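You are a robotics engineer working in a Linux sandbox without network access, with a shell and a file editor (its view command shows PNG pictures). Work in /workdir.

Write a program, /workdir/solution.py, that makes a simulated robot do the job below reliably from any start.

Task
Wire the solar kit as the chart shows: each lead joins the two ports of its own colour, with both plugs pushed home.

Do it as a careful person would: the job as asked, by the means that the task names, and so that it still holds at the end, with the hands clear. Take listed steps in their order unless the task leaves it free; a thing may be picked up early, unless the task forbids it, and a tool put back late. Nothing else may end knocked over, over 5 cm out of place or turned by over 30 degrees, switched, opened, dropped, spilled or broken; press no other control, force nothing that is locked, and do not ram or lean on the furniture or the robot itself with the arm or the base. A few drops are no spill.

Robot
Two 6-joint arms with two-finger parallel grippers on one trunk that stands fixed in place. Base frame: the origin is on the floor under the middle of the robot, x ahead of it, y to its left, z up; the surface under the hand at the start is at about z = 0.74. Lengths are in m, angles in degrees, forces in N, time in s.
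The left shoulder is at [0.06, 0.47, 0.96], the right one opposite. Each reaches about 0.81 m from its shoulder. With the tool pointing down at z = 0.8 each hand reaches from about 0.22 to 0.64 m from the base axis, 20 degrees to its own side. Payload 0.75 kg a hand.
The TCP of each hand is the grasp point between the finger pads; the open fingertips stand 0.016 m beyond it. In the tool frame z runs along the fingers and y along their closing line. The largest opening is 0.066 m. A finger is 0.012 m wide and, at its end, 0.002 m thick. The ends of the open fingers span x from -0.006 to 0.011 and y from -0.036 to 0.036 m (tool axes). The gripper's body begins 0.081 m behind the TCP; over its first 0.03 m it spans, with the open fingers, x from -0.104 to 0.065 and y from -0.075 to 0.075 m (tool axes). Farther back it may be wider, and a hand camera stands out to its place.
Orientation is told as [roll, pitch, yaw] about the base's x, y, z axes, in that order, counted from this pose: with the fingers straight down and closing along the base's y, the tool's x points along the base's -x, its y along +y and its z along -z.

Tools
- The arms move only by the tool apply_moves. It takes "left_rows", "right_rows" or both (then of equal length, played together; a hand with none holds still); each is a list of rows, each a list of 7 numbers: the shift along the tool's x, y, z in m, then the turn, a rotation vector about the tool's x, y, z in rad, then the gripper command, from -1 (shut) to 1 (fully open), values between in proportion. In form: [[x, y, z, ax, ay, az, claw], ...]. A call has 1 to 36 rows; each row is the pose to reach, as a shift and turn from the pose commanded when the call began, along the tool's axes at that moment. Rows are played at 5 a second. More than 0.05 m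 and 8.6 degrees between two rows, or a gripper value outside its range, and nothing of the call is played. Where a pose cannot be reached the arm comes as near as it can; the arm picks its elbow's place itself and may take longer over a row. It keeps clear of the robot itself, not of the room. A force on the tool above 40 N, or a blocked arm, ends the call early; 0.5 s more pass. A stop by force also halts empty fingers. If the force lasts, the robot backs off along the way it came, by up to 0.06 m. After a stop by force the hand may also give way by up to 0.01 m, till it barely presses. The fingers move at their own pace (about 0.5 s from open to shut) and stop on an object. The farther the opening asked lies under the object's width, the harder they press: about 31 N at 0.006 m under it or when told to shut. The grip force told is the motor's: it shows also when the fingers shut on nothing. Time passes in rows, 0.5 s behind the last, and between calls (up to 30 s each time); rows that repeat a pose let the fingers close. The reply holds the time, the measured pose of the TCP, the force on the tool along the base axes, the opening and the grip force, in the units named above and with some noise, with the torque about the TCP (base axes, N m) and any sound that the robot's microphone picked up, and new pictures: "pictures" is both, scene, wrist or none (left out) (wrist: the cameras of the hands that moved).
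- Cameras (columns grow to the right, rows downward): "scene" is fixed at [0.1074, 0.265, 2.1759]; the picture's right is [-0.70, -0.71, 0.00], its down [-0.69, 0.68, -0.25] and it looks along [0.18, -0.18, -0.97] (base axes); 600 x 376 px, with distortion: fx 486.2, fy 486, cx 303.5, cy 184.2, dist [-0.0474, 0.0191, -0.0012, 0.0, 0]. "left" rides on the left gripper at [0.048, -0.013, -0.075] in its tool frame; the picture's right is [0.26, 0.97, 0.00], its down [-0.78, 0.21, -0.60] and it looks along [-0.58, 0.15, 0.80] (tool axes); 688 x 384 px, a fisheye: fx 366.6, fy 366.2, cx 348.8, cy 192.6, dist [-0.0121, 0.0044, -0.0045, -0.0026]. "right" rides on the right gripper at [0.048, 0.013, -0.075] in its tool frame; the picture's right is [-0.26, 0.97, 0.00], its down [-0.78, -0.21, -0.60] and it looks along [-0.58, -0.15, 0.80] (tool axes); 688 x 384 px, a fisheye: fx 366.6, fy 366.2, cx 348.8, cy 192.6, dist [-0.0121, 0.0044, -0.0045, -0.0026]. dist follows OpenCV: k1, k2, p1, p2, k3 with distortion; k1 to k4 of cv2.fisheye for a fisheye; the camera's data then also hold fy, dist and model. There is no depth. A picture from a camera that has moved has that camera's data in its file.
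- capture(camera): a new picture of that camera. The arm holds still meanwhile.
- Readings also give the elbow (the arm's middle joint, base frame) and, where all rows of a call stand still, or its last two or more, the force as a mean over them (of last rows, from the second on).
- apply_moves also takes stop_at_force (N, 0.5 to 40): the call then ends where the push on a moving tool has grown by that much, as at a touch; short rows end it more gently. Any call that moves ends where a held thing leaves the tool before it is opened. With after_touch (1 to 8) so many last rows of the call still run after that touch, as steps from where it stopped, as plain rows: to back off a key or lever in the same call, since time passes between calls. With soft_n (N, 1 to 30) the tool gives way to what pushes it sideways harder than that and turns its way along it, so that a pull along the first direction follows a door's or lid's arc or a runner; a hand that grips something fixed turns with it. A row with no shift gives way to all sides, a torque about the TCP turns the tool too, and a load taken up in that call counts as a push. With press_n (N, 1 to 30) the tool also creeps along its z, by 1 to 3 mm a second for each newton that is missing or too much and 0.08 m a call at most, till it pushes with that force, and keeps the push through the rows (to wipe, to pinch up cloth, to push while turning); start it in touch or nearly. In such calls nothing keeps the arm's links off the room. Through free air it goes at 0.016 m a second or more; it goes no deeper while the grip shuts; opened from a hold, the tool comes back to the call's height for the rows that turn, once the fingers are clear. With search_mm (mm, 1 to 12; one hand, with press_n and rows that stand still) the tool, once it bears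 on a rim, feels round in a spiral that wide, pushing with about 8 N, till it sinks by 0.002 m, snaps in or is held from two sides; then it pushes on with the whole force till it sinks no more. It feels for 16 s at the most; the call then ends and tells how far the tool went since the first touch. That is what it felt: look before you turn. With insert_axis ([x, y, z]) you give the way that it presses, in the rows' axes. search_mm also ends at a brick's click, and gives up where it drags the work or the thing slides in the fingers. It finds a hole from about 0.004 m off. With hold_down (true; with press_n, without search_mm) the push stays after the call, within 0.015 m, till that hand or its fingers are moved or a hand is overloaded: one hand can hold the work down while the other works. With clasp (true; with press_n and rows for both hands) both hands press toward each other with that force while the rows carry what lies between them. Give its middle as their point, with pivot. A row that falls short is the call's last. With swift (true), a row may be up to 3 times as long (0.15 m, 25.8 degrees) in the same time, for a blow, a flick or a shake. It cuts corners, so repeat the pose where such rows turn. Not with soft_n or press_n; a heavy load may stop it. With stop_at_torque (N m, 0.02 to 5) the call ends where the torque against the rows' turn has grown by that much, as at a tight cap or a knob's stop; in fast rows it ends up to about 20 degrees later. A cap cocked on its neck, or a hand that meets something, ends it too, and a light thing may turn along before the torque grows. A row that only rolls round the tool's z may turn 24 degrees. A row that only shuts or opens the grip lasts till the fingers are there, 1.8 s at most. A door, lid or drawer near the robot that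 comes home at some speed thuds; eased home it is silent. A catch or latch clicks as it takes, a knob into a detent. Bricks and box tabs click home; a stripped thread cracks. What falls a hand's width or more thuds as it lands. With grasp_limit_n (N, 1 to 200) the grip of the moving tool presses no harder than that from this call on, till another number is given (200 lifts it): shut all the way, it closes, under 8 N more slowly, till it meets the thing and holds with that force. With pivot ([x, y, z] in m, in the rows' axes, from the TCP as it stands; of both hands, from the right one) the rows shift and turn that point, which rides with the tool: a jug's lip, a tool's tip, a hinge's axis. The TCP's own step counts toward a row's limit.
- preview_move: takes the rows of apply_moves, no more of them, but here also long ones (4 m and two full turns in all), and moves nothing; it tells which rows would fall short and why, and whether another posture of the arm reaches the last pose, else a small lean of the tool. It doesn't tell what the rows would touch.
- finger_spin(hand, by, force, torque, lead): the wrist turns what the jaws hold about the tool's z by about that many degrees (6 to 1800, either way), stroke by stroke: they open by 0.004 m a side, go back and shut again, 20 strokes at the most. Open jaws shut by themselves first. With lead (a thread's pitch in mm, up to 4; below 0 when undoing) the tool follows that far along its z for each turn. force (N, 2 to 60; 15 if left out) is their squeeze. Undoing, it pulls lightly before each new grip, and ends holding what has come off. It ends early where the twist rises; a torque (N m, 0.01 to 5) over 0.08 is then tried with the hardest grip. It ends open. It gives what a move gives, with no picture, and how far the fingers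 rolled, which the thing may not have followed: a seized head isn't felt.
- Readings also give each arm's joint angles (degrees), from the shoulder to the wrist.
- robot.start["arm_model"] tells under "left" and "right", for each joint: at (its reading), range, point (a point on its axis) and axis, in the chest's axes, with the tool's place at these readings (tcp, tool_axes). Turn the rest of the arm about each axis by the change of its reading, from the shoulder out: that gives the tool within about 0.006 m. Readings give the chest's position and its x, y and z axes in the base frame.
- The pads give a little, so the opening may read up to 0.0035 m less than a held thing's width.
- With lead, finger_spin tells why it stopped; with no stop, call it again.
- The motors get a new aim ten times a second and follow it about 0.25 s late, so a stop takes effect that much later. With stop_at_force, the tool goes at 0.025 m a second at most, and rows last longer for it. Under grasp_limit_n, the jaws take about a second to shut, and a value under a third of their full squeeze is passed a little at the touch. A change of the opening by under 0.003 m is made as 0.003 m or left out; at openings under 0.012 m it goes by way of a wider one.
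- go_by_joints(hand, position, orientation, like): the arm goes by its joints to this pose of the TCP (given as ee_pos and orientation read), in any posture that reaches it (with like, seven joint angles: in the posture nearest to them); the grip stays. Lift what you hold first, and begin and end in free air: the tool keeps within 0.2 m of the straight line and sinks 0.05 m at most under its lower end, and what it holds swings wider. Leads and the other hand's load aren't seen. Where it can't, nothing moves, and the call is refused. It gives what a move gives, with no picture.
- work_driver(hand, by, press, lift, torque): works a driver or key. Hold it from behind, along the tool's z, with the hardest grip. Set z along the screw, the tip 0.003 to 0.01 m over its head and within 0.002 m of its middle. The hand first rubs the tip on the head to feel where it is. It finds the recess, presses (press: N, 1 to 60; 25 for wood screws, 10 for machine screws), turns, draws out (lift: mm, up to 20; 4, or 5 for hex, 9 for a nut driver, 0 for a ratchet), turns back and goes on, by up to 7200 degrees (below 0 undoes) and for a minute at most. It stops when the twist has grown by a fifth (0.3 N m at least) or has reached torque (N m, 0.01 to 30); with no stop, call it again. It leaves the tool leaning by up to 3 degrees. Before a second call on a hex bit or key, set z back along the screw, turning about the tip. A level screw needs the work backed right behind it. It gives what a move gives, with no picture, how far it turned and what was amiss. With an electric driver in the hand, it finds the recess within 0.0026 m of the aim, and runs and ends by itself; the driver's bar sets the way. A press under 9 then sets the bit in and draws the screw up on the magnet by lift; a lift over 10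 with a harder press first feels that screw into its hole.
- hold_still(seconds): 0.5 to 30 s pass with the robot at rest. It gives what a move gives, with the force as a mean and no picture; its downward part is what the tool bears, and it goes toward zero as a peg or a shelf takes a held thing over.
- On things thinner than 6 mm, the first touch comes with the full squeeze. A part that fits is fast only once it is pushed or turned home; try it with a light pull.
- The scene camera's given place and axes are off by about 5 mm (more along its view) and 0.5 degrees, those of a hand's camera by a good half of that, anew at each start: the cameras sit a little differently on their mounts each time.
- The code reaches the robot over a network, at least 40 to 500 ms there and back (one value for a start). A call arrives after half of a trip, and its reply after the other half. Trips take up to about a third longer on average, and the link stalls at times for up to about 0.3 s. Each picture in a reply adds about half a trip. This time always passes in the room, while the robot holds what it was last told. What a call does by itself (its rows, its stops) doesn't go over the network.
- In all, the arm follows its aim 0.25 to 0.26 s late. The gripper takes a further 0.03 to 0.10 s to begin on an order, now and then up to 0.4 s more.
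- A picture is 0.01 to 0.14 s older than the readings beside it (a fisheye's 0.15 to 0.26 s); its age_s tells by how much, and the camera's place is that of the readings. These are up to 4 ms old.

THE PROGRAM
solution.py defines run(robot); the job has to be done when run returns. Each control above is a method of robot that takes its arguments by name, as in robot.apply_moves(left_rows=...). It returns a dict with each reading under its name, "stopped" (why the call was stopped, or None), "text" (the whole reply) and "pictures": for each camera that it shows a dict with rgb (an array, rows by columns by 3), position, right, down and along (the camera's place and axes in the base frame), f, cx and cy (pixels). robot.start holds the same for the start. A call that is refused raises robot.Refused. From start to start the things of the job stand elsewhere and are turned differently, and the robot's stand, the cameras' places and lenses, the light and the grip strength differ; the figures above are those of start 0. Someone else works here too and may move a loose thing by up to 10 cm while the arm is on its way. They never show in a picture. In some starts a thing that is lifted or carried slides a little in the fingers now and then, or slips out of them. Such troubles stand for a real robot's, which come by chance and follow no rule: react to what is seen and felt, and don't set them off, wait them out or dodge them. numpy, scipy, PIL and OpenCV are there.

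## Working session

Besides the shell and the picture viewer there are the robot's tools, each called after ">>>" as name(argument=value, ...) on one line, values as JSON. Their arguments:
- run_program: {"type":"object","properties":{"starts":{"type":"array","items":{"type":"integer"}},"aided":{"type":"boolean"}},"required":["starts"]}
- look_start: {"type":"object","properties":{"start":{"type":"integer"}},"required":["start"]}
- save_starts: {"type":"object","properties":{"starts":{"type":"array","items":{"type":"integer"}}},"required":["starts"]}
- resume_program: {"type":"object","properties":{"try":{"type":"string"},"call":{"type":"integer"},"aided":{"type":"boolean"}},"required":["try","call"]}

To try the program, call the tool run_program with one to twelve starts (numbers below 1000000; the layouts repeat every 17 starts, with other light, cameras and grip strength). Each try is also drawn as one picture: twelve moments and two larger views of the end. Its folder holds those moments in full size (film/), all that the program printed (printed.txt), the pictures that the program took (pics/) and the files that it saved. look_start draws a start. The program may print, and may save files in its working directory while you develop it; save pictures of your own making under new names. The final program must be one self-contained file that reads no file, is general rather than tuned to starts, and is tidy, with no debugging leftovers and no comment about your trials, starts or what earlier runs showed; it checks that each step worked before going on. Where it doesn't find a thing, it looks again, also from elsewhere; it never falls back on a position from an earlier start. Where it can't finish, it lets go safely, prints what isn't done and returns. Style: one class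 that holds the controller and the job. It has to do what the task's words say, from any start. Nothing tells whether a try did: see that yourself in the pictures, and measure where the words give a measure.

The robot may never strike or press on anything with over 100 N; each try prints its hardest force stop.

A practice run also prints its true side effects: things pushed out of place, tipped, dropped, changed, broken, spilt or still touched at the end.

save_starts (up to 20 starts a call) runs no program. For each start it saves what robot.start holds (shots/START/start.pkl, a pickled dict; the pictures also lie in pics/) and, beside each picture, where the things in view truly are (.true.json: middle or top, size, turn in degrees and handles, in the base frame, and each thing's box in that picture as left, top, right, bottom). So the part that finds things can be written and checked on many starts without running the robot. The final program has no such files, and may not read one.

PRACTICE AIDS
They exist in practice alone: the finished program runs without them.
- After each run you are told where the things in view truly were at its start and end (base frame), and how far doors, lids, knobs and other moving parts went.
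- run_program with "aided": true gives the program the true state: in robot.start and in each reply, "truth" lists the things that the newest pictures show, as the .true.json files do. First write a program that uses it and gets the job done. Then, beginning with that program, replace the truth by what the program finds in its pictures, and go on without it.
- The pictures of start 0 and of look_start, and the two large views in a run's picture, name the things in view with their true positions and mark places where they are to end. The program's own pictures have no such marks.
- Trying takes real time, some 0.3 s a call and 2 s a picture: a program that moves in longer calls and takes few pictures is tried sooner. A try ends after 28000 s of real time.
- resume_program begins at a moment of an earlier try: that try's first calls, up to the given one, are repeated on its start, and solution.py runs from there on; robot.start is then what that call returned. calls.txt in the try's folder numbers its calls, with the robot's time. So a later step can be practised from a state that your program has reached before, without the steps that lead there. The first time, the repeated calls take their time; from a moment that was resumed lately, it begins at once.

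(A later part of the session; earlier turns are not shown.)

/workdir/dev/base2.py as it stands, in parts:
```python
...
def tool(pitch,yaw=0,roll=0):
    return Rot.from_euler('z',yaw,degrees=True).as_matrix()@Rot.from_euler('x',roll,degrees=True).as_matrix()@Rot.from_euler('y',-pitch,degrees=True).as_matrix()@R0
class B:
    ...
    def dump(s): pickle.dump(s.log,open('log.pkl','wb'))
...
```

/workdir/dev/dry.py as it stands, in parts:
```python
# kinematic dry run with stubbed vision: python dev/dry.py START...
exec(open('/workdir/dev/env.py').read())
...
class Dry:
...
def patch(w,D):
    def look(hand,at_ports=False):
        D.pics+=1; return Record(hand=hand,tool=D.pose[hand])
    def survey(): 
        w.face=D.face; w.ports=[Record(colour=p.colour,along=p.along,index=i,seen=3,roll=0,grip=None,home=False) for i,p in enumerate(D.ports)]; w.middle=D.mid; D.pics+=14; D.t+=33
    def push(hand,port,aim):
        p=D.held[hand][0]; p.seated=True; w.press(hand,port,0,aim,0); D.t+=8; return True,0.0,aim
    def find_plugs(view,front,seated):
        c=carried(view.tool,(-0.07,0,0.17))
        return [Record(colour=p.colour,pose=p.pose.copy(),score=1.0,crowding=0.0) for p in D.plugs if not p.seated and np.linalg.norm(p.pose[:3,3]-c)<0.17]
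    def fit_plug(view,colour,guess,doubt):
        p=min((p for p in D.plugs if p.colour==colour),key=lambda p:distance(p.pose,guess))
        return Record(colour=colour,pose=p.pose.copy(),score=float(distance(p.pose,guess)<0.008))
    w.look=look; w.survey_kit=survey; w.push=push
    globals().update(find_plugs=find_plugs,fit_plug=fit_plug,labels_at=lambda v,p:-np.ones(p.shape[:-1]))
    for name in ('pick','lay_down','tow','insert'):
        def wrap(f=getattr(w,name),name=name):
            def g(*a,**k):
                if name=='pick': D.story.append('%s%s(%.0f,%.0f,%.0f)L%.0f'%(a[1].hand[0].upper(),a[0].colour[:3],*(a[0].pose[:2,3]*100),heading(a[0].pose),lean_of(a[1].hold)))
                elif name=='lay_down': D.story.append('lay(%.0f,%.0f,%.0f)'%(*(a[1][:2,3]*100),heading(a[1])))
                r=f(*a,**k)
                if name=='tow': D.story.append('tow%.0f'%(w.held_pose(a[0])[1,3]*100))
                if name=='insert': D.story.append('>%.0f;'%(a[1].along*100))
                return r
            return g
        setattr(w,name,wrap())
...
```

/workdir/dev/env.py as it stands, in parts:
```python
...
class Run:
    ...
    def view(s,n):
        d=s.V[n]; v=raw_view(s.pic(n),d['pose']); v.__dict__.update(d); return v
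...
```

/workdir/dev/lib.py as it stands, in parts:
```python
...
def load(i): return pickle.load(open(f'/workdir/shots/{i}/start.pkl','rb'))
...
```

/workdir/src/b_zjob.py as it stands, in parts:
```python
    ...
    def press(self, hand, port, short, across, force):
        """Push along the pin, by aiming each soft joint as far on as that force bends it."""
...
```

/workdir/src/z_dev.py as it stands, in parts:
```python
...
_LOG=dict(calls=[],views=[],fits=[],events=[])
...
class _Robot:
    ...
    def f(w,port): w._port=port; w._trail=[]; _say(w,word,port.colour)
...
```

```bash
cd /workdir && cat src/b_robot.py && cat src/a_plug.py
```

```text
class SolarKitWiring:
    """Controller for both arms, and the job."""

    def __init__(self, robot):
        self.robot = robot
        self.reading = robot.start
        chest = np.array(robot.start["chest position"])
        self.arm = {hand: read_arm(robot.start["arm_model"][hand], chest) for hand in HANDS}
        self.errors = {hand: np.zeros(12) for hand in HANDS}
        self.aim = {hand: self.read_pose(hand) for hand in HANDS}
        self.goal = dict(self.aim)
        self.lag = {hand: np.zeros(6) for hand in HANDS}
        self.opening = {hand: FULL_OPENING for hand in HANDS}
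        self.face = np.eye(4)
        self.middle = 0.0
        self.ports = []
        self.loose = []
        self.held = {}
        self.snapped = False
        self.sightings = []

    # ------------------------------------------------------------ where the hands are

    def joints(self, hand):
        return np.radians(self.reading[hand + "_joint angles"])[JOINTS]

    def read_pose(self, hand):
        angles, place = self.reading[hand + "_orientation"], self.reading[hand + "_ee_pos"]
        return turned(*angles, at=place) @ FINGERS_DOWN

    def correction(self, hand, angles, errors=None):
        """The motion from a hand's pose as the motors read it to its true pose."""
        offsets = (self.errors[hand] if errors is None else errors)[:6]
        arm = self.arm[hand]
        return links(arm, angles + offsets)[-1] @ np.linalg.inv(links(arm, angles)[-1])

    def pose(self, hand):
        return self.correction(hand, self.joints(hand)) @ self.read_pose(hand)

    def posture(self, hand, poses):
        """Joint readings for a true tool pose, or a stack of them."""
        return solve_joints(self.arm[hand], poses) - self.errors[hand][:6]

    def margin(self, hand, poses):
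        """Degrees that the joints have to spare at these poses; below zero where one is barred."""
        corners = np.einsum("...ij,kj->...ki", poses, GRIPPER_CORNERS)[..., :3]
        depth, along, _ = np.moveaxis(carried(inverse(self.face), corners), -1, 0)
        tall = np.abs(along - self.middle) > CONTROLLER_HALF_WIDTH
        floor = np.select([tall & (depth > 0.014), tall & (depth > -0.002), depth > -0.004,
                           corners[..., 0] < STAND_FRONT], OBSTACLE_TOPS, TABLE + 0.02)
        margin = joint_margin(self.arm[hand], self.posture(hand, poses))
        return np.where((corners[..., 2] > floor).all(-1), margin, -180)

    def margin_along(self, hand, first, last):
        """The same for straight strokes, on which the wrist must not swing round."""
        swing = np.abs(self.posture(hand, first) - self.posture(hand, last)).max(-1)
        margin = np.minimum(self.margin(hand, first), self.margin(hand, last))
        return np.where(swing < 1.0, margin, -180)

    def reachable(self, hand, poses):
        return [pose for pose in poses if not np.isnan(self.posture(hand, pose)).any()]

    # ------------------------------------------------------------ moving

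    def path(self, hand, goals, pace):
        """Commands through the goals: straight where the joints allow, turning by the joints."""
        arm, pose = self.arm[hand], self.aim[hand]
        angles = solve_joints(arm, pose)
        if not np.abs(angles - self.joints(hand)).max() < 0.5:
            angles = self.joints(hand)
        commands = []
        for goal in goals:
            end = self.posture(hand, goal)
            if np.isnan(end).any():
                raise Trouble(f"the {hand} hand cannot reach {np.round(goal[:3, 3], 3)}")
            target = nudged(inverse(self.correction(hand, end)) @ goal, self.lag[hand])
            first, last = gap(pose, tool_at(arm, angles)), gap(target, tool_at(arm, end))

            def poses(count, straight):
                shares = np.linspace(0, 1, count + 1)
                stack = np.array([nudged(tool_at(arm, angles + share * (end - angles)),
                                         first + share * (last - first)) for share in shares])
                if straight:
                    stack[:, :3, 3] = np.linspace(pose[:3, 3], target[:3, 3], count + 1)
                return stack

            straight = joint_margin(arm, solve_joints(arm, poses(20, True)[2:-2])).min() > 0
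            fine = poses(20, straight)
            steps = 20 * np.array([gap(*pair) for pair in zip(fine[1:], fine)])
            shift, turn = np.linalg.norm(steps.reshape(-1, 2, 3), axis=2).max(0)
            count = int(1 + max(shift / pace, turn / 0.135, np.abs(end - angles).max() / 0.16))
            commands += list(poses(count, straight)[1:])
            pose, angles = target, end
        return commands

    def play(self, commands, **options):
        """One call of apply_moves. Tells whether all of its rows were played."""
        rows = {}
        for hand, poses in commands.items():
            claw = float(np.clip(2 * self.opening[hand] / FULL_OPENING - 1, -1, 1))
            steps = [gap(inverse(self.aim[hand]) @ pose, np.eye(4)) for pose in poses]
            rows[hand + "_rows"] = [step.tolist() + [claw] for step in steps]
        try:
            self.reading = self.robot.apply_moves(**rows, **options)
        except self.robot.Refused as refusal:
            raise Trouble(f"a move was refused: {refusal}") from None
        self.snapped |= "snap" in self.reading["text"]
        whole = not self.reading["stopped"] and "out of reach" not in self.reading["text"]
        for hand in HANDS:
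            if not whole:
                self.aim[hand] = self.read_pose(hand)
            elif hand in commands:
                self.aim[hand] = commands[hand][-1]
        return whole

    def move(self, goals, pace=0.035, rest=0, **options):
        """Take the hands through their lists of true poses. Tells whether they got through."""
        commands = {hand: self.path(hand, poses, pace) or [self.aim[hand]]
                    for hand, poses in goals.items()}
        count = max(map(len, commands.values())) + rest
        for hand, poses in commands.items():
            poses += poses[-1:] * (count - len(poses))
            self.goal[hand] = goals[hand][-1] if goals[hand] else self.goal[hand]
        for first in range(0, count, 36):
            if not self.play({hand: poses[first:first + 36] for hand, poses in commands.items()},
                             **options):
                return False
        return True

    def settle(self, hand, share=1.0):
        """Learn how far the arm rests from its goal, so that the next move makes up for it."""
        miss = gap(self.goal[hand], self.pose(hand))
        self.lag[hand] = np.clip(self.lag[hand] + share * miss, -MOST_LAG, MOST_LAG)

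    def stroke(self, hand, *goals, pace=0.012):
        if not self.move({hand: list(goals)}, pace, rest=1):
            raise Trouble(f"the {hand} hand was stopped on its way")

    def set_fingers(self, hand, opening):
        self.opening[hand] = opening
        self.move({hand: []}, rest=2)

    # ------------------------------------------------------------ looking and calibrating

    def look(self, hand, at_ports=False):
        """A new picture of a hand's camera; one of the ports also refines the calibration."""
        view = self.take_in(hand, self.robot.capture(camera=hand)["pictures"][hand])
        if at_ports and self.note_rings(view):
            self.calibrate()
            view.pose = self.camera(hand, view.joints, view.read, self.errors[hand])
        return view

    def take_in(self, hand, picture):
        read = np.eye(4)
        axes = np.array([picture["right"], picture["down"], picture["along"]]).T
        read[:3, :3], read[:3, 3] = Rotation.from_matrix(axes).as_matrix(), picture["position"]
        view = Record(hand=hand, rgb=np.asarray(picture["rgb"], np.float32), read=read,
                      joints=self.joints(hand), lens=np.r_[np.flip(picture["dist"]), 1.0],
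                      focal=np.array([picture["f"], picture["fy"]]),
                      middle=np.array([picture["cx"], picture["cy"]]))
        view.smooth, view.likeness = cv2.GaussianBlur(view.rgb, (0, 0), 0.7), {}
        view.labels = lead_pixels(view.smooth)
        view.pose = self.camera(hand, view.joints, read, self.errors[hand])
        return view

    def camera(self, hand, angles, read, errors):
        return self.correction(hand, angles, errors) @ read @ frame(errors[6:9], errors[9:])

    def note_rings(self, view):
        """Match the rings in a picture with the ports, adding ports not seen before."""
        count = len(self.sightings)
        for ring in find_rings(view, self.face):
            depth, along, height = carried(inverse(self.face), ring.place)
            known = len(self.sightings) > 20
            if abs(ring.place[2] - TABLE - PORT_HEIGHT) > 0.035 or ring.place[0] > 0.7 or (
                    known and np.hypot(depth, height) > 0.025):
                continue
            colour = colour_name(ring.rgb)
            same = [port for port in self.ports
                    if port.colour == colour and abs(port.along - along) < 0.06]
            if not same:
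                same = [Record(colour=colour, along=along, index=len(self.ports), seen=0,
                               roll=0, grip=None, home=False)]
                self.ports += same
            same[0].seen += 1
            self.sightings.append(Record(
                hand=view.hand, joints=view.joints, read=view.read, port=same[0].index,
                colour=colour, rgb=ring.rgb, ray=ring.ray @ view.pose[:3, :3],
                range=np.linalg.norm(ring.place - view.pose[:3, 3])))
        return len(self.sightings) > count

    def calibrate(self):
        """Fit joint offsets, camera mounts and the row of ports to all sightings of rings."""
        spread = np.r_[np.radians([1.5, 1, 1, 2, 3, 3]), [0.003] * 3, np.radians([0.35] * 3)]
        stacks = {}
        for hand in HANDS:
            seen = [vars(s) for s in self.sightings if s.hand == hand]
            if seen:
                stacks[hand] = Record(**{key: np.array([s[key] for s in seen]) for key in seen[0]})

        def unpack(values):
            errors = dict(zip(HANDS, values[:24].reshape(2, 12)))
            return errors, frame((values[24], 0, values[25]), (0, 0, values[26])), values[27:]

        def misfit(values):
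            errors, face, along = unpack(values)
            parts = [(values[25:26] - TABLE - PORT_HEIGHT) / 0.0005, values[26:27] / 0.2]
            parts += [errors[hand] / spread for hand in HANDS]
            for hand, seen in stacks.items():
                eyes = self.camera(hand, seen.joints, seen.read, errors[hand])
                offset = face[:3, 3] + np.outer(along[seen.port], face[:3, 1]) - eyes[:, :3, 3]
                local = np.einsum("nij,ni->nj", eyes[:, :3, :3], offset)
                parts += [(unit(local) - seen.ray).ravel() / 0.002,
                          (np.linalg.norm(local, axis=1) / seen.range - 1) / 0.03]
            return np.concatenate(parts)

        start = np.r_[self.errors["left"], self.errors["right"], self.face[0, 3] or 0.55,
                      TABLE + PORT_HEIGHT, np.radians(heading(self.face)),
                      [port.along for port in self.ports]]
        fit = least_squares(misfit, start, loss="soft_l1", f_scale=2.0, x_scale=0.01, max_nfev=12)
        self.errors, self.face, along = unpack(fit.x)
        for port, place in zip(self.ports, along):
            port.along = place


# ---------------------------------------------------------------- plugs in pictures

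def plug_distance(points):
    """How far points in a plug's frame lie outside its body, pin, sleeve and cord."""
    body = np.linalg.norm(np.maximum(np.abs(points) - BODY + ROUNDING, 0), axis=-1) - ROUNDING
    radius = np.interp(-points[..., 0] - BODY[0], [-0.001, 0, SLEEVE_LENGTH],
                       [PIN_RADIUS, *SLEEVE_RADII])
    stem = np.linalg.norm(points[..., 1:], axis=-1) - radius
    return np.minimum(body, np.maximum(stem, points[..., 0] - BODY[0] - PIN_LENGTH))


def plug_edges():
    """The rounded edges of body and sleeve, as middles, directions and radii."""
    edges = [(np.insert(signs, axis, share) * (BODY - ROUNDING), np.eye(3)[axis], ROUNDING)
             for axis, count in enumerate((10, 6, 6)) for signs in product((-1.0, 1.0), repeat=2)
             for share in np.linspace(-1, 1, count)]
    edges += [((-BODY[0] - share * SLEEVE_LENGTH, 0, 0), np.eye(3)[0],
               np.interp(share, (0, 1), SLEEVE_RADII)) for share in np.linspace(0.25, 0.9, 4)]
    return [np.array(column) for column in zip(*edges * 2)]


PLUG_EDGES = plug_edges()


def plug_outline(eye):
    """Points on a plug's outline and their normals, for an eye; all in the plug's frame."""
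    middles, along, radii = PLUG_EDGES
    normals = unit(np.cross(middles - eye, along))
    normals[len(normals) // 2:] *= -1
    points = middles + radii[:, None] * normals
    past = unit(points - eye)[:, None] * np.linspace(-0.05, 0.05, 41)[:, None]
    free = plug_distance(past + (points + 0.0007 * normals)[:, None]).min(1) > 0.0005
    return points[free], normals[free]


def likeness(rgb, colour):
    """High where pixels look like a lead of this colour."""
    apart = np.linalg.norm(chroma(rgb) - chroma(COLOURS[colour]), axis=-1)
    light = np.log(rgb.sum(-1) + 30)
    return (0.07 if colour == "white" else 0.02) * light - np.minimum(apart, 0.22)


def fit_plug(view, colour, guess, doubt, reach=0.004):
    """Fit a plug's outline to a picture, from a guess with this doubt in its own axes.

    The score is the share of the outline that lies on an edge of the plug's colour."""
    if colour not in view.likeness:
        view.likeness[colour] = likeness(view.smooth, colour)
    image, change = view.likeness[colour], np.zeros(6)
    for wide in reach * np.array([1, 0.7, 0.5, 0.35, 0.25, 0.25]):
        pose = guess @ frame(change[:3], change[3:])
        eye = carried(inverse(pose), view.pose[:3, 3])
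        points, normals = plug_outline(eye)
        pixel = np.linalg.norm(eye) / view.focal[0]
        steps = np.arange(-wide - 3 * pixel, wide + 3 * pixel, pixel / 3)
        pixels = project(view, carried(pose, points[:, None] + steps[:, None] * normals[:, None]))
        fall = -7.5 * ndimage.gaussian_filter1d(sample(image, pixels), 3, order=1, mode="nearest")
        best = (fall * np.exp(-0.5 * (steps / (1.2 * wide)) ** 2)).argmax(1)
        weight = np.clip(fall[np.arange(len(best)), best] / 0.03, 0, 1)
        sharp = np.linalg.norm(np.gradient(sample(view.smooth, pixels), axis=1), axis=-1)
        best = (sharp * np.exp(-0.5 * ((steps - steps[best, None]) / (2 * pixel)) ** 2)).argmax(1)
        weight *= in_picture(view, pixels).all(1)
        slopes = np.c_[normals, np.cross(points, normals)]
        step, noise = np.zeros(6), max(1.4 * pixel, 0.0003)
        for _ in range(8):
            error = steps[best] - slopes @ step
            trust = slopes.T * weight / (1 + (error / max(wide / 3, noise / 2)) ** 2) / noise ** 2
            step = np.linalg.solve(trust @ slopes + np.diag(doubt ** -2.0),
                                   trust @ steps[best] - change / doubt ** 2)
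        change += step
    agrees = weight * (np.abs(error) < max(1.5 * pixel, 0.0005))
    return Record(colour=colour, pose=guess @ frame(change[:3], change[3:]), score=float(agrees.mean()))


def best_fit(view, colour, likely, doubt, others, wider):
    """Fit from the likely pose and, if that fits poorly, from other guesses with a wider doubt."""
    best = fit_plug(view, colour, likely, doubt)
    if best.score < 0.8:
        other = max((fit_plug(view, colour, guess, wider) for guess in others),
                    key=lambda plug: plug.score)
        best = other if other.score > best.score + 0.08 else best
    return best


def propped(pose, eye):
    """Poses of a plug resting on cords that look much like this one from the eye."""
    toward = (eye - pose[:3, 3]) / (eye[2] - pose[2, 3])
    return [nudged(pose, toward * (LYING + height - pose[2, 3])) @ turned(roll, pitch)
            for height in (0.002, 0.009, 0.017)
            for roll, pitch in ((0, 0), (0, 12), (0, -12), (-28, 0), (28, 0))]


def tints(rgb):
    """Redness and blueness, in units of the table's own grain, and brightness."""
    red, green, blue = np.moveaxis(np.log(np.asarray(rgb, np.float32) + 4), -1, 0)
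    return np.stack([(red - green) / 0.03, (blue - green) / 0.06, red], -1)


def lead_pixels(rgb):
    """For each pixel the index of the lead colour that it shows; -1 for none, NaN for a finger.

    Light changes the colours, but hardly the way in which they differ from the table's."""
    coarse = rgb[4::8, 4::8]
    plain = (np.linalg.norm(chroma(coarse) - chroma(WOOD), axis=-1) < 0.08) & (coarse[..., 0] > 50)
    usual = np.median(tints(coarse[plain]), 0) if plain.sum() > 30 else tints(WOOD)
    table = ndimage.median_filter(np.where(plain[..., None], tints(coarse), usual), (11, 11, 1))
    apart = tints(rgb) - cv2.resize(table, rgb.shape[1::-1])
    tint, light, level = apart[..., :2], apart[..., 2], rgb.max(-1) / np.exp(usual[2])
    labels = (tint @ unit((tints(list(COLOURS.values())) - tints(WOOD))[:, :2]).T).argmax(-1)
    cold = np.isin(labels, (LABEL["white"], LABEL["blue"]))
    labels[cold] = np.where(light[cold] > -0.15, LABEL["white"], LABEL["blue"])
    least = np.array([LEAST_TINT[colour] for colour in COLOURS])[labels] - 10 * light.clip(-0.3, 0)
    labels[(np.linalg.norm(tint, axis=-1) < least) | (level < 0.25)] = -1
    # In glare, only the rim of an orange plug differs from the wood.
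    rimmed = cv2.morphologyEx(np.uint8(labels == LABEL["orange"]), cv2.MORPH_CLOSE,
                              cv2.getStructuringElement(cv2.MORPH_ELLIPSE, (29, 29)))
    labels[(rimmed > 0) & (labels < 0) & (light > 0.04)] = LABEL["orange"]
    hidden = ndimage.binary_opening((level < 0.42) & (labels < 0), np.ones((13, 13)))
    return np.where(hidden, np.nan, labels).astype(np.float32)


def labels_at(view, points):
    """The lead colours that a picture shows at these places; -1 for none, NaN outside it."""
    pixels = project(view, points)
    inside = in_picture(view, pixels)
    column, row = np.moveaxis(np.where(inside[..., None], pixels.round(), 0).astype(int), -1, 0)
    return np.where(inside, view.labels[row, column], np.nan)


def hidden_by(view, pose, points, beyond=0.002):
    """Whether the camera sees these points through a plug at this pose, or close by it."""
    eye, points = (carried(inverse(pose), place) for place in (view.pose[:3, 3], points))
    along = np.linalg.norm(eye) + np.arange(-0.03, 0.031, 0.003)[:, None]
    return plug_distance(eye + unit(points - eye)[..., None, :] * along).min(-1) < beyond


def crowding(view, plug):
    """Share of the room that the fingers need at a plug in which other things lie."""
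    beside, top = (carried(plug.pose, list(product(np.arange(-0.02, 0.015, 0.002), across, [z])))
                   for across, z in ((np.r_[-16:-8:2, 10:18:2] / 1000, -0.003),
                                     ((-0.003, 0, 0.003), BODY[2])))
    cords = labels_at(view, beside[~hidden_by(view, plug.pose, beside)]) >= 0
    over = labels_at(view, top[hidden_by(view, plug.pose, top, -0.001)])
    return cords.mean() + np.mean((over >= 0) & (over != LABEL[plug.colour]))


def is_solid(view, plug):
    """Whether a fitted outline is all in sight and filled with its colour, but for cords on it."""
    body = list(product(np.arange(-0.013, 0.013, 0.001), (-0.004, -0.002, 0, 0.002, 0.004), [0.005]))
    sleeve = [(x, 0, 0) for x in np.arange(-0.026, -0.014, 0.001)]
    shown = labels_at(view, carried(plug.pose, body + sleeve))
    return (np.mean(shown == LABEL[plug.colour]) > 0.55 and np.mean(shown < 0) < 0.15
            and np.mean(np.isnan(shown)) < 0.03)


def clutter(view, spots):
    """Share of the room for a plug at each of these poses that is taken, or out of sight."""
    near = np.array(list(product(np.arange(-0.04, 0.031, 0.002), np.arange(-0.024, 0.025, 0.002),
                                 [-0.004], [1])))
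    weight = np.exp(-plug_distance(near[:, :3]).clip(0) / 0.006)
    return ~(labels_at(view, np.einsum("nij,kj->nki", spots, near)[..., :3]) < 0) @ weight / weight.sum()


def find_plugs(view, kit_front, seated):
    """The plugs that lie on the table near the camera, leaving out the seated ones."""
    eye = view.pose[:3, 3]
    places = np.stack(np.meshgrid(np.arange(TABLE_BACK, kit_front - 0.008, 0.002),
                                  np.arange(-0.3, 0.3, 0.002) + eye[1], [LYING]), -1)[:, :, 0]
    labels = labels_at(view, places)
    near = np.linalg.norm(places - eye, axis=-1) < 1.45 * (eye[2] - TABLE)
    near &= np.abs(places[..., 1]) < TABLE_HALF_WIDTH
    within = [(x, y, 0.002, 1.0) for x in (-0.012, -0.004, 0.004, 0.012) for y in (-0.005, 0.005)]
    within += [(x, 0, -0.001, 0.9) for x in (-0.020, -0.025, -0.030, -0.036)]
    around = [(x, y, 0, -0.6) for x in (-0.026, -0.010, 0.010) for y in (-0.014, 0.014)]
    around += [(x, y, 0, -0.45) for x in (0.026, 0.034) for y in (-0.007, -0.003, 0, 0.003, 0.007)]
    probes, worth = np.split(np.array(within + around), [3], axis=1)
    yaws = np.arange(0, 360, 10)
    probes = np.array([carried(turned(yaw=yaw), probes) for yaw in yaws])
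    doubt = np.r_[0.005, 0.005, 0.001, np.radians([2, 2, 15])]
    plugs = []
    for colour, label in LABEL.items():
        middles = places[(ndimage.uniform_filter(1.0 * (labels == label), 7) > 0.55) & near]
        middles = middles[::1 + len(middles) // 800]
        for other in seated:
            if other.colour == colour:
                middles = middles[~hidden_by(view, other.pose, middles)]
        shown = labels_at(view, middles[:, None, None] + probes)
        match = np.where(np.isnan(shown), 0.3, shown == label) @ worth[:, 0]
        for _ in range(4):
            if not match.size or match.max() < 7:
                break
            place, turn = np.unravel_index(match.argmax(), match.shape)
            guess = turned(yaw=yaws[turn], at=middles[place])
            plug = best_fit(view, colour, guess, doubt, propped(guess, eye)[::5], DOUBT_PROPPED)
            match[np.linalg.norm(middles - middles[place], axis=1) < 0.008] = 0
            if plug.score > 0.55 and is_solid(view, plug) and all(
                    plug_distance(carried(inverse(other.pose), plug.pose[:3, 3])) > 0.004
                    for other in plugs if other.colour == colour):
                plug.crowding, plug.eye = crowding(view, plug), eye
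                plugs.append(plug)
                match[plug_distance(carried(inverse(plug.pose), middles)) < 0.005] = 0
    return plugs


def next_aim(misses):
    """Where a hole most likely is, across a port, given where the pin did not go in."""
    places = np.stack(np.meshgrid(*[np.arange(-0.004, 0.0041, 0.00025)] * 2), -1)
    chance = np.exp(-0.5 * (places ** 2).sum(-1) / 0.0012 ** 2)
    for miss in misses:
        chance *= 1 - 0.85 * np.exp(-(((places - miss) ** 2).sum(-1) / 0.0018 ** 2) ** 2)
    return places.reshape(-1, 2)[ndimage.gaussian_filter(chance, 4).argmax()]
```

```bash
cd /workdir && cat src/z_dev.py && cat dev/env.py && cat build.sh && ls dev runs
```

```text
# ======================= development wrapper
import pickle as _pickle, time as _time, traceback as _tb, sys as _sys, os as _os
np.set_printoptions(linewidth=220,suppress=True,precision=1)
_LOG=dict(calls=[],views=[],fits=[],events=[])
class _Abort(Exception): pass
class _Robot:
    def __init__(s,r): s.r=r; s.start=r.start; s.Refused=r.Refused; s.n=0; s.truth=[]
    def __getattr__(s,name):
        f=getattr(s.r,name)
        def call(**k):
            try: rep=f(**k)
            finally: s.n+=1
            s.truth=rep.get('truth',[])
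            _LOG['calls'].append((name,k,{'n':s.n,**{a:b for a,b in rep.items() if a!='pictures'}}))
            if name=='capture':
                p=rep['pictures'][k['camera']]
                _LOG.setdefault('pics',{})[s.n]=dict(p,rgb=cv2.imencode('.png',np.asarray(p['rgb'],np.uint8))[1],truth=s.truth)
            return rep
        return call
def _say(w,*a): print('%3d %5.0f'%(w.robot.n,w.reading['t']),*a)
def _extra(r): return [l.replace('the force on the tool passed its limit at','force').split('(the read')[0].split('; the comm')[0][:90] for l in r['text'].split('\n') if not l.startswith(('left_','right_','t:','chest','left joints','right joints','stops so far','taken','truth'))] or ''
def _wrap(name,before=None,after=None):
    if not hasattr(SolarKitWiring,name): return
    f=getattr(SolarKitWiring,name)
    def g(w,*a,**k):
        if before: before(w,*a,**k)
        r=f(w,*a,**k)
        if after: after(w,r,*a,**k)
        return r
    setattr(SolarKitWiring,name,g)
def _callers():
    f=_sys._getframe(2); out=[]
    while f:
        if not f.f_code.co_name.startswith(('_','<')) and f.f_code.co_name not in ('g','move','stroke'): out.append(f.f_code.co_name)
        f=f.f_back
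    return out
def _state(w,hand):
    m=gap(w.goal[hand],w.pose(hand)); r=w.reading
    return '%s P%s miss%s F%s op %.1f'%(hand[0],(w.pose(hand)[:3,3]*1000).round(),m[:3]*1000,np.round(r[hand+'_force']),r[hand+'_opening']*1000)
def _view(w,v,hand,*a,**k):
    v.n=w.robot.n; v.tool=w.pose(hand)
    _LOG['views'].append({k:x for k,x in vars(v).items() if k in ('n','hand','pose','read','joints','lens','focal','middle','tool')})
    _LOG['views'][-1].update(caller=_callers()[0],face=w.face,seated=[(p.colour,w.home(p)) for p in w.ports if p.grip])
_wrap('look',after=_view)
def _moved(w,ok,goals,*a,**k):
    caller=_callers()[0]
    for hand in goals:
        if caller=='line_up' and hand in w.held:
            s,c=w.pin_at(hand,w._port); w._trail.append('%.1f(%.1f,%.1f)'%(s*1000,*(c*1000)))
        if caller!='press' and (not ok or caller in _VERBOSE or _extra(w.reading)): _say(w,'    ',caller,_state(w,hand),_extra(w.reading))
_VERBOSE={'set_fingers'}
_wrap('move',after=_moved)
def _pressed(w,r,hand,port,short,across,force):
    s,c=w.pin_at(hand,port); t=w.reading['text']
    w._trail.append('F%d:%.1f(%.1f,%.1f)[%.0f]%s'%(force,s*1000,*(c*1000),np.linalg.norm(w.reading[hand+'_force']),_extra(w.reading)))
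    if force==0: _say(w,'     push',' '.join(w._trail[3:] if w._trail[0][0]!='F' else w._trail)); w._trail=[]
_wrap('press',after=_pressed)
def _logfit(name):
    f=globals()[name]
    def g(view,colour,guess,doubt,*a,**k):
        r=f(view,colour,guess,doubt,*a,**k); caller=_sys._getframe(1).f_code.co_name
        if caller in ('best_fit','<genexpr>'): return r
        _LOG['fits'].append(dict(n=getattr(view,'n',None) or _W.robot.n,caller=caller,colour=colour,guess=guess,doubt=doubt,pose=r.pose,score=r.score))
        if caller!='find_plugs':
            d=gap(inverse(guess)@r.pose,np.eye(4)); print('%3d       '%_W.robot.n,'    fit',caller,colour,'%.2f'%r.score,d[:3]*1000,np.degrees(d[3:]),_true(r))
        return r
    globals()[name]=g
_logfit('fit_plug'); _logfit('best_fit')
def _true(p):
    T=[t for t in _W.robot.truth if t['name']==p.colour+' plug']
    if not T: return ''
    t=min(T,key=lambda t:np.linalg.norm(t['centre']-p.pose[:3,3])); return 'true%s yaw%+.0f tilt%d'%(((t['centre']-p.pose[:3,3])*1000).round(),(t['yaw']-heading(p.pose))%180-90,t['tilt'])
_pp=lambda p:'%s(%.0f,%.0f,%.0f)%.2f/%.2f'%(p.colour[:3],p.pose[0,3]*1000,p.pose[1,3]*1000,heading(p.pose),p.score,getattr(p,'crowding',0))
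_lean=lambda h:np.degrees(np.arctan2(h[0,2],-h[2,2]))
_wrap('scan',after=lambda w,v,place,*a,**k:_say(w,'  scan',v.hand[0],(np.array(place[:2])*1000).round(),' '.join(map(_pp,v.plugs))))
_wrap('pick',before=lambda w,p,g,*a,**k:_say(w,'PICK',g.hand,_pp(p),'lean %.0f askew %s at %.0f worth %.1f'%(_lean(g.hold),np.degrees(gap(g.askew,np.eye(4))[3:]).round(),g.hold[0,3]*1000,g.worth)))
def _ins(w,hand,port):
    w._port=port; w._trail=[]; _say(w,'INSERT',hand,port.colour,'%.0f'%(port.along*1000),'roll %.0f worth %.1f'%w.roll_for(hand,w.held[hand].hold,port))
_wrap('insert',before=_ins)
def _again(word):
    def f(w,port): w._port=port; w._trail=[]; _say(w,word,port.colour)
    return f
_wrap('push_again',before=_again('AGAIN')); _wrap('free_lead',before=_again('FREE'))
def _drawn(w,*a): _say(w,'     DRAW',' '.join(w._trail)); w._trail=[]
_wrap('draw_out',after=_drawn)
_wrap('leave',after=lambda w,r,hand,port,*a:_say(w,'WIRED' if port.home else 'STARTED' if port.grip else 'EMPTY',port.colour))
def _order(w,order): w._order=order
_wrap('wire_all',before=_order)
def _held_picture(w,r,hand,port,*a):
    if r and _HELD_PICTURE:
        v=w.look(hand); _LOG['events'].append(dict(kind='snap',n=w.robot.n,hand=hand,colour=port.colour,home=w.home(port),tool=w.pose(hand),hold=w.held[hand].hold))
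_HELD_PICTURE=False
_wrap('push',after=_held_picture)
_wrap('lay_down',before=lambda w,hand,s,*a:_say(w,'LAY',hand,s[:2,3]*1000,'%.0f'%heading(s)))
_wrap('tow',after=lambda w,r,hand,mate,far:_say(w,'TOW',hand,'%.0f'%(far*1000),w.held_pose(hand)[:3,3]*1000,'%.0f'%heading(w.held_pose(hand))))
def _cal(w,*a):
    _say(w,'CAL',len(w.sightings),w.face[:3,3]*1000,'%.2f'%heading(w.face),' '.join('%s%d/%d'%(p.colour[:3],round(float(p.along)*1000),p.seen) for p in sorted(w.ports,key=lambda p:-p.along)))
_wrap('survey_kit',after=_cal)
def _checkpoint(w,*a):
    if _SCENE: w.robot.capture(camera='scene')
    _say(w,'== ADVANCE',*a); _pickle.dump({k:v for k,v in vars(w).items() if k not in ('robot','reading')},open('ck_%d.pkl'%w.robot.n,'wb'))
    w._steps=getattr(w,'_steps',0)+1
    if w._steps-1.5*sum(p.home for p in w.ports)>_PATIENCE: raise _Abort()
_SCENE=True; _PATIENCE=12
_wrap('advance',before=_checkpoint)
def run(robot):
    global _W
    t=_time.process_time(); print(_time.ctime()); _W=w=SolarKitWiring(_Robot(robot))
    if robot.start['t']>1:
        name=open('/workdir/dev/resume.txt').read().strip(); vars(w).update(_pickle.load(open(name,'rb'))); w._steps=1.5*sum(p.home for p in w.ports)
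        w.robot.n=int(name.split('ck_')[1][:-4])
    try: globals().get('experiment',(lambda w:(w.wire_all(w._order),w.park('left'),w.park('right'))) if w.ports else SolarKitWiring.run)(w)
    except Exception: print(_tb.format_exc())
    _cal(w); print(_time.ctime(),'cpu %.0f'%(_time.process_time()-t),'wired',sum(p.home for p in w.ports))
    w.robot.capture(camera='scene')
    _LOG['end']=dict(face=w.face,errors=w.errors,ports=[vars(p) for p in w.ports],sightings=[vars(s) for s in w.sightings])
    _pickle.dump(_LOG,open('log.pkl','wb'))
import sys,time,glob; sys.path.insert(0,'/workdir/dev')
from lib import *
exec(''.join(open(f).read() for f in sorted(glob.glob('/workdir/src/[ab]_*.py'))))
np.set_printoptions(suppress=True,precision=2,linewidth=220)
class Fake:
    def __init__(s,i): s.start=load(i)
def raw_view(p,pose=None):
    read=np.eye(4); read[:3,:3]=Rotation.from_matrix(np.array([p['right'],p['down'],p['along']]).T).as_matrix(); read[:3,3]=p['position']
    v=Record(rgb=np.asarray(p['rgb'],np.float32),pose=read if pose is None else pose,lens=np.r_[np.flip(p['dist']),1.0],focal=np.array([p['f'],p['fy']]),middle=np.array([p['cx'],p['cy']]),likeness={})
    v.smooth=cv2.GaussianBlur(v.rgb,(0,0),0.7); v.labels=lead_pixels(v.smooth); return v
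def overlay(im,view,fit,M=np.eye(3)[:2],col=(0,255,255),r=3):
    eye=carried(inverse(fit.pose),view.pose[:3,3]); pts,_=plug_outline(eye); uv=project(view,carried(fit.pose,pts))
    T=lambda p:tuple(np.round((M@np.r_[p,1])*4).astype(int))
    for p in uv: cv2.circle(im,T(p),r,col,-1,cv2.LINE_AA,2)
    cv2.circle(im,T(project(view,carried(fit.pose,(BODY[0]+PIN_LENGTH,0,0)))),10,(255,0,255),1,cv2.LINE_AA,2)
def draw(view,fit,size=300,text='',wide=0.033):
    c=project(view,fit.pose[:3,3]); span=wide/distance(fit.pose,view.pose)*view.focal[0]; k=size/2/span
    M=np.array([[-k,0,size/2+k*c[0]],[0,-k,size/2+k*c[1]]]); im=cv2.warpAffine(view.rgb,M,(size,size),flags=cv2.INTER_CUBIC).clip(0,255).astype(np.uint8)
    overlay(im,view,fit,M); cv2.putText(im,'%s %.2f'%(text,fit.score),(4,14),0,0.45,(255,255,255),1,cv2.LINE_AA); return im
def label_image(view):
    pal=np.array(list(COLOURS.values())+[(0,0,0)],np.uint8); return np.where(np.isnan(view.labels)[...,None],60,pal[np.nan_to_num(view.labels).astype(int)]).astype(np.uint8)
class Run:
    def __init__(s,name):
        s.dir=sorted(glob.glob(f'/workdir/runs/{name}*'))[0]; s.log=pickle.load(open(s.dir+'/log.pkl','rb')); s.V={v['n']:v for v in s.log['views']}
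    def pic(s,n):
        p=dict(s.log['pics'][n]); p['rgb']=cv2.imdecode(p['rgb'],1); return p
    def view(s,n):
        d=s.V[n]; v=raw_view(s.pic(n),d['pose']); v.__dict__.update(d); return v
    def scenes(s): return [n for n in s.log['pics'] if n not in s.V]
    def fits(s,caller=None): return [Record(**f) for f in s.log['fits'] if caller is None or f['caller'] in caller]
    def text(s,n): return [c[2]['text'] for c in s.log['calls'] if c[2]['n']==n][0]
def tag(im,t):
    im=np.ascontiguousarray(im).astype(np.uint8); cv2.putText(im,str(t),(4,16),0,0.55,(0,255,255),1,cv2.LINE_AA); return im
def top(view,x=(0.2,0.6),y=(-0.3,0.3),res=0.001,z=0.745):
    X,Y=np.meshgrid(np.arange(x[1],x[0],-res),np.arange(y[1],y[0],-res),indexing='ij')
    return sample(view.rgb,project(view,np.stack([X,Y,np.full_like(X,z)],-1))).clip(0,255).astype(np.uint8)
def states(R,start):
    w=SolarKitWiring(Fake(start)); out=[]
    for n,(name,k,rep) in enumerate(R.log['calls'],1):
        w.reading={**w.reading,**rep}
        if name!='apply_moves': continue
        whole=not rep['stopped'] and 'out of reach' not in rep['text']
        for hand in HANDS:
            rows=k.get(hand+'_rows')
            if not rows: continue
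            w.aim[hand]=w.aim[hand]@frame(rows[-1][:3],rows[-1][3:6]) if whole else w.read_pose(hand)
            arm=w.arm[hand]; q=w.joints(hand); chain=np.array(links(arm,q)); tool=w.read_pose(hand)
            axes=np.einsum('nij,nj->ni',chain[:,:3,:3],arm.axes); pts=np.einsum('nij,nj->ni',chain[:,:3,:3],arm.points)+chain[:,:3,3]
            J=np.vstack([np.cross(axes,tool[:3,3]-pts).T,axes.T]); W=np.r_[rep[hand+'_force'],rep[hand+'_moment']]
            out.append(Record(n=n,hand=hand,whole=whole,q=q,J=J,W=W,tau=-J.T@W,dq=np.linalg.solve(J,gap(w.aim[hand],tool)),aim=w.aim[hand],tool=tool,rows=len(rows),text=rep['text']))
    return out
#!/bin/sh
# usage: build.sh [extra files]   (no argument: the clean program)
cd /workdir && cat src/[ab]_*.py "$@" > solution.py && python -m py_compile solution.py && wc -l solution.py
dev:
a_head_v1.py
a_plug_v3.py
b_robot_v1.py
b_zjob_v1.py
b_zjob_v2.py
b_zjob_v3.py
ba.py
ba_003_start3.pkl
base.py
base2.py
cal3.py
colstat.pkl
colstat.py
colstat2.pkl
colstat2.py
dry.py
env.py
err3.pkl
errfit.py
fitdev.py
fric.py
kin.py
lib.py
m0.png
m1.png
m2.png
mask.png
mkstate.py
montage.py
o.png
o2.png
plugfit.py
resume.txt
rings.py
s0_left.png
s0_right.png
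s0_scene.png
scans.py
sfm.py
sfm_003_start3.pkl
sol.py
state.pkl
t.py
t1.py
t2.py
t_cal.py
truth.py
v.png
x1.py
x2.py
x3.py
x4.py
x_base.py
x_exp_v1.py

runs:
002_start3
003_start3
004_start3
005_start3
007_start3
008_start3
009_start3
010_start3
011_start3
012_start3
013_start11
013_start3
```

```bash
cd /workdir && python - <<'E'
s=open('dev/dry.py').read()
s=s.replace("""    def push(hand,port,aim):
        p=D.held[hand][0]; p.seated=True; w.press(hand,port,0,aim,0); D.t+=8; return True,0.0,aim""","""    def push(hand,port,aim,patience):
        p=D.held[hand][0]; w.press(hand,port,0,aim,20); w.press(hand,port,0,aim,0); p.seated=True; D.t+=8; return True""")
s=s.replace("score=1.0,crowding=0.0)","score=1.0,crowding=0.0,eye=view.tool[:3,3])")
s=s.replace("globals().update(find_plugs=find_plugs,","globals().update(find_rings=lambda v,f:[],find_plugs=find_plugs,")
open('dev/dry.py','w').write(s)
E
time python dev/dry.py 0 1 2 3 -v
```

```text
All leads are wired.
start 0 mid -23 seated 14 picks 15 t 839 calls 303 pics 94 cpu 15 []
Lyel(46,23,6)L44 >9; Lyel(45,29,6)L47 >36; Lwhi(37,5,20)L44 >16; Rwhi(39,-1,20)L44 >1; Rblu(43,-28,-11)L44 >-9; Rblu(42,-34,-11)L44 >-36; Rora(46,-35,-21)L44 >-20; Rora(44,-40,-21)L44 >-2; Lred(48,-10,-18)L47 tow45 >25; Lred(43,7,-84)L44 >5; Rpur(47,5,24)L44 tow-53 >-43; Rpur(42,-15,72)L44 >-13; Lgre(45,40,-27)L35 tow-18 lay(36,-12,-40) Rgre(36,-12,-60)L44 tow-46 >-28; Rgre(39,-8,89)L44 >-6;
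All leads are wired.
start 1 mid -18 seated 14 picks 17 t 969 calls 349 pics 104 cpu 20 []
Rblu(41,-21,-17)L44 >-9; Rblu(40,-26,-17)L47 >-35; Lyel(43,24,18)L44 >9; Lyel(41,29,18)L47 >37; Lwhi(46,1,-10)L44 >17; Lwhi(45,-5,-10)L44 >2; Rora(43,-31,-12)L44 >-19; Rora(42,-37,-12)L40 >-2; Rred(39,-11,-3)L44 tow20 lay(34,14,40) Lred(34,14,73)L44 tow45 >26; Lred(38,7,-79)L44 >5; Lpur(44,11,-26)L44 tow-20 lay(36,-13,-40) Rpur(36,-14,-58)L47 tow-53 >-43; Rpur(41,-15,88)L44 >-13; Lgre(42,36,25)L44 tow-20 lay(34,-13,-40) Rgre(34,-14,-54)L44 tow-45 >-27; Rgre(37,-7,81)L44 >-5;
All leads are wired.
start 2 mid 16 seated 14 picks 16 t 891 calls 323 pics 99 cpu 17 []
Lyel(39,27,-17)L40 >40; Lyel(38,21,-17)L44 >12; Rblu(40,-25,-6)L44 >-6; Rblu(40,-31,-6)L44 >-32; Lwhi(45,2,-4)L44 >20; Lwhi(44,-4,-4)L44 >5; Rora(47,-33,1)L44 >-16; Rora(47,-39,1)L44 >2; Rred(47,-8,7)L44 lay(36,12,40) Lred(36,13,57)L44 tow49 >29; Lred(42,11,-81)L44 >9; Rpur(44,7,9)L44 tow-49 >-40; Rpur(41,-11,88)L44 >-9; Lgre(43,39,-23)L35 tow-18 lay(34,-10,-40) Rgre(34,-11,-63)L44 tow-42 >-24; Rgre(38,-4,76)L44 >-2;
All leads are wired.
start 3 mid 15 seated 14 picks 17 t 948 calls 343 pics 104 cpu 20 []
Lyel(40,25,-1)L44 >12; Lyel(40,31,-1)L40 >40; Lwhi(44,5,-4)L44 >20; Lwhi(44,-1,-4)L44 >5; Rblu(40,-28,11)L40 >-6; Rblu(41,-34,11)L40 >-32; Rred(40,-9,26)L44 lay(36,12,40) Lred(36,13,67)L44 tow49 >29; Lred(40,11,-76)L44 >9; Rora(40,-38,27)L35 >-16; Rora(42,-44,27)L35 >2; Lpur(41,10,-22)L44 tow-20 lay(34,-13,-40) Rpur(34,-13,-57)L44 tow-49 >-40; Rpur(39,-11,87)L44 >-9; Lgre(39,35,5)L35 tow-18 lay(36,-12,-40) Rgre(36,-12,-71)L40 tow-42 >-24; Rgre(35,-4,87)L44 >-2;
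real	1m13.838s
user	1m13.179s
sys	0m0.222s
```

```bash
cd /workdir && ls runs/013_start3 | head -40; ls runs/013_start3/pics | wc -l; ls -la runs/013_start3/log.pkl; du -sh runs; df -h /workdir | tail -1; free -m; time python dev/scans.py 013_start3 013_start11 | tail -30
```

```text
calls.txt
ck_101.pkl
ck_128.pkl
ck_156.pkl
ck_170.pkl
ck_197.pkl
ck_225.pkl
ck_266.pkl
ck_282.pkl
ck_32.pkl
ck_337.pkl
ck_365.pkl
ck_391.pkl
ck_412.pkl
ck_446.pkl
ck_460.pkl
ck_505.pkl
ck_522.pkl
ck_544.pkl
ck_578.pkl
ck_59.pkl
ck_594.pkl
ck_620.pkl
ck_627.pkl
ck_633.pkl
ck_86.pkl
film
film.png
log.pkl
pics
printed.txt
solution.py
300
-rw-r--r-- 1 agent agent 56211344 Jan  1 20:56 runs/013_start3/log.pkl
558M	runs
/dev/vda        252G  2.2G   79G   3% /
               total        used        free      shared  buff/cache   available
Mem:            3984         283        3661          13         261        3700
Swap:              0           0           0
good 207 missed 4 other 31 s/scan 0.25758122040973447
real	0m32.481s
user	0m31.610s
sys	0m0.523s
```

View /workdir/dev/o.png

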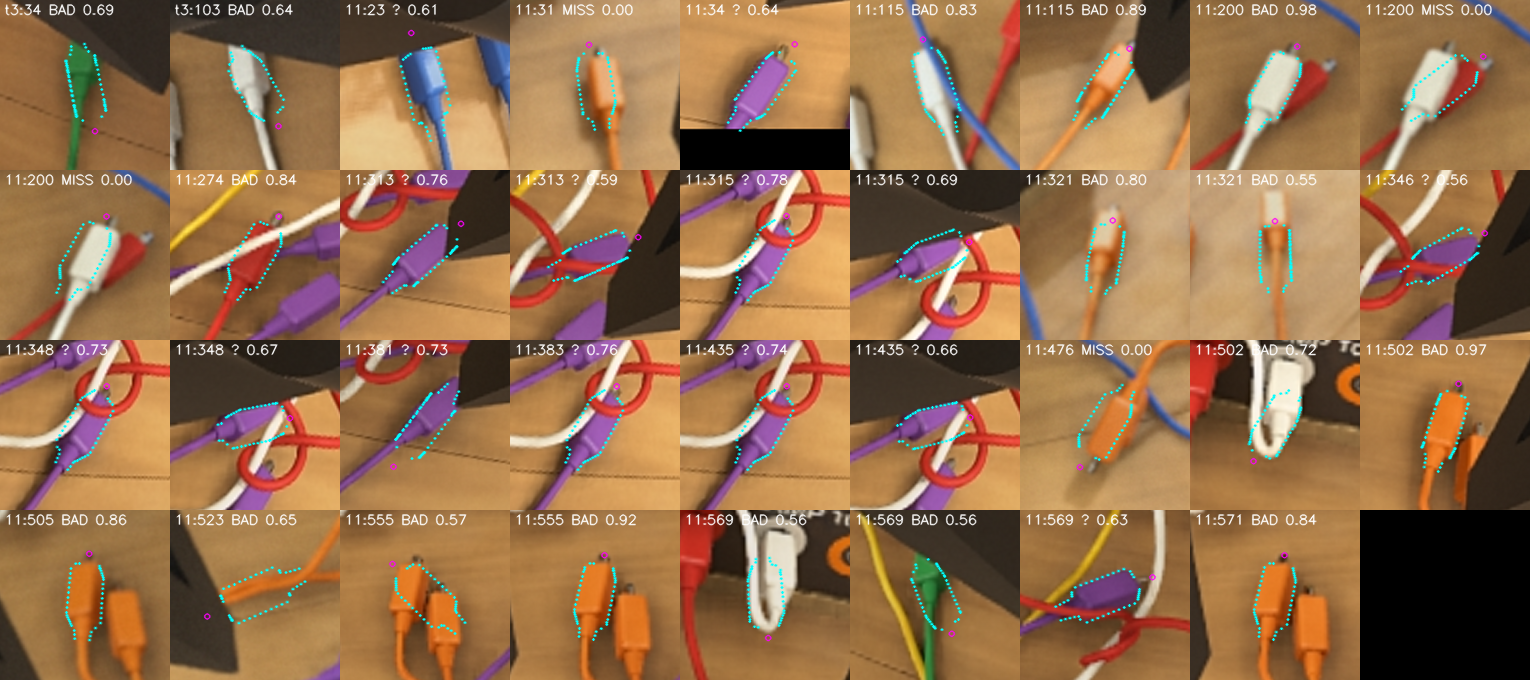

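```bash
cd /workdir && cat dev/scans.py; cat dev/lib.py
```

```text
exec(open('/workdir/dev/env.py').read())
bad=[];good=0;miss=0;T0=time.time();N=0
for name in sys.argv[1:]:
    R=Run(name)
    for n,d in R.V.items():
        if d['caller']!='scan': continue
        v=R.view(n); T=[t for t in R.pic(n)['truth'] if t['name'].endswith('plug')]; N+=1
        P=find_plugs(v,d['face'][0,3],[Record(colour=c,pose=p) for c,p in d['seated']])
        for p in P:
            same=[t for t in T if t['name']==p.colour+' plug']
            near=[t for t in same if np.linalg.norm(t['centre']-p.pose[:3,3])<0.014]
            ok=near and abs((near[0]['yaw']+90-heading(p.pose)+180)%360-180)<15
            if ok or (len(same)<2 and not near and p.score>0.8): good+=1
            else: bad.append(draw(v,p,170,'%s:%d %s'%(name[-2:],n,'?' if len(same)<2 and not near else 'BAD'),0.04))
        for t in T:
            c=np.array(t['centre']); pose=turned(yaw=t['yaw']+90,at=c)
            if c[2]<0.765 and np.linalg.norm(c-v.pose[:3,3])<1.4*(v.pose[2,3]-TABLE) and not np.isnan(labels_at(v,carried(pose,[(x,y,0) for x in(-0.025,0,0.02) for y in(-0.01,0.01)]))).any():
                if not any(t['name']==p.colour+' plug' and np.linalg.norm(c-p.pose[:3,3])<0.014 for p in P): miss+=1; bad.append(draw(v,Record(pose=pose,score=0),170,'%s:%d MISS'%(name[-2:],n),0.04))
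print('good',good,'missed',miss,'other',len(bad)-miss,'s/scan',(time.time()-T0)/N)
if bad: save('o.png',grid(bad[::1+len(bad)//55],9))
import pickle, json, numpy as np, cv2, os
def load(i): return pickle.load(open(f'/workdir/shots/{i}/start.pkl','rb'))
def loadpic(path):
    p=json.load(open(path.replace('.png','.json')))
    p['rgb']=cv2.imread(path)[...,::-1].copy()
    return p
class Cam:
    def __init__(s,p):
        s.p=np.array(p['position'],float); R=np.array([p['right'],p['down'],p['along']],float).T
        u,_,vt=np.linalg.svd(R); s.R=u@vt
        s.K=np.array([[p['f'],0,p['cx']],[0,p.get('fy',p['f']),p['cy']],[0,0,1]]); s.d=np.array(p['dist'],float); s.fish=p['model']=='fisheye'; s.rgb=p['rgb']
    def projc(s,c):
        c=np.asarray(c,float)
        if s.fish:
            r=np.hypot(c[...,0],c[...,1])+1e-12; t=np.arctan2(r,c[...,2]); t2=t*t
            k=t*(1+t2*(s.d[0]+t2*(s.d[1]+t2*(s.d[2]+t2*s.d[3]))))/r
            x,y=c[...,0]*k,c[...,1]*k
        else:
            a,b=c[...,0]/c[...,2],c[...,1]/c[...,2]; r2=a*a+b*b; k1,k2,p1,p2,k3=s.d
            k=1+r2*(k1+r2*(k2+r2*k3)); x=a*k+2*p1*a*b+p2*(r2+2*a*a); y=b*k+p1*(r2+2*b*b)+2*p2*a*b
        return np.stack([s.K[0,0]*x+s.K[0,2],s.K[1,1]*y+s.K[1,2]],-1)
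    def proj(s,P): return s.projc((np.asarray(P,float)-s.p)@s.R)
    def rayc(s,uv):
        uv=np.asarray(uv,float); sh=uv.shape[:-1]; q=uv.reshape(-1,1,2)
        if s.fish:
            x=(q[:,0,0]-s.K[0,2])/s.K[0,0]; y=(q[:,0,1]-s.K[1,2])/s.K[1,1]; rd=np.hypot(x,y)+1e-12; t=rd.copy()
            for _ in range(8):
                t2=t*t; t=rd/(1+t2*(s.d[0]+t2*(s.d[1]+t2*(s.d[2]+t2*s.d[3]))))
            v=np.stack([x/rd*np.sin(t),y/rd*np.sin(t),np.cos(t)],-1)
        else:
            n=cv2.undistortPoints(q,s.K,s.d)[:,0]; v=np.c_[n,np.ones(len(n))]; v/=np.linalg.norm(v,axis=1)[:,None]
        return v.reshape(sh+(3,))
    def ray(s,uv): return s.rayc(uv)@s.R.T
    def onz(s,uv,z):
        r=s.ray(uv); return s.p+r*((z-s.p[2])/r[...,2])[...,None]
    def ortho(s,z=0.747,x=(0.15,0.75),y=(-0.6,0.6),res=0.001):
        X,Y=np.meshgrid(np.arange(x[1],x[0],-res),np.arange(y[1],y[0],-res),indexing='ij')
        uv=s.proj(np.stack([X,Y,np.full_like(X,z)],-1)).astype(np.float32)
        return cv2.remap(s.rgb,uv[...,0],uv[...,1],cv2.INTER_CUBIC)
def save(name,img): cv2.imwrite('/workdir/dev/'+name,np.ascontiguousarray(img[...,::-1]))
def grid(L,n):
    L=list(L)
    while len(L)%n: L.append(np.zeros_like(L[0]))
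    return np.vstack([np.hstack(L[i:i+n]) for i in range(0,len(L),n)])
```

```bash
cd /workdir && python - <<'E'
s=open('src/z_dev.py').read()
s=s.replace("_LOG=dict(calls=[],views=[],fits=[],events=[])","""_LOG=dict(calls=[],views=[],fits=[],events=[])
_print=print; _files={}
def _file(name,mode):
    if name not in _files: _files[name]=open(name,mode)
    return _files[name]
def print(*a): _print(*a,file=_file('log.txt','w'),flush=True)""")
s=s.replace("""                _LOG.setdefault('pics',{})[s.n]=dict(p,rgb=cv2.imencode('.png',np.asarray(p['rgb'],np.uint8))[1],truth=s.truth)""",
"""                f2=_file('pics.pkl','wb'); _LOG.setdefault('index',{})[s.n]=f2.tell()
                _pickle.dump(dict(p,rgb=cv2.imencode('.png',np.asarray(p['rgb'],np.uint8))[1],truth=s.truth),f2); f2.flush()""")
s=s.replace("""    w.robot.capture(camera='scene')
    _LOG['end']""","""    _print('wired',sum(p.home for p in w.ports),'t %.0f'%w.reading['t'],'steps',getattr(w,'_steps',0))
    w.robot.capture(camera='scene')
    _LOG['end']""")
s=s.replace("_PATIENCE=12","_PATIENCE=14")
open('src/z_dev.py','w').write(s)
s=open('dev/env.py').read()
s=s.replace("""        p=dict(s.log['pics'][n]); p['rgb']""","""        if 'pics' in s.log: p=dict(s.log['pics'][n])
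        else:
            with open(s.dir+'/pics.pkl','rb') as f: f.seek(s.log['index'][n]); p=pickle.load(f)
        p['rgb']""")
s=s.replace("return [n for n in s.log['pics'] if n not in s.V]","return [n for n in s.log.get('pics') or s.log['index'] if n not in s.V]")
open('dev/env.py','w').write(s)
E
./build.sh src/z_dev.py
```

```text
1407 solution.py
```

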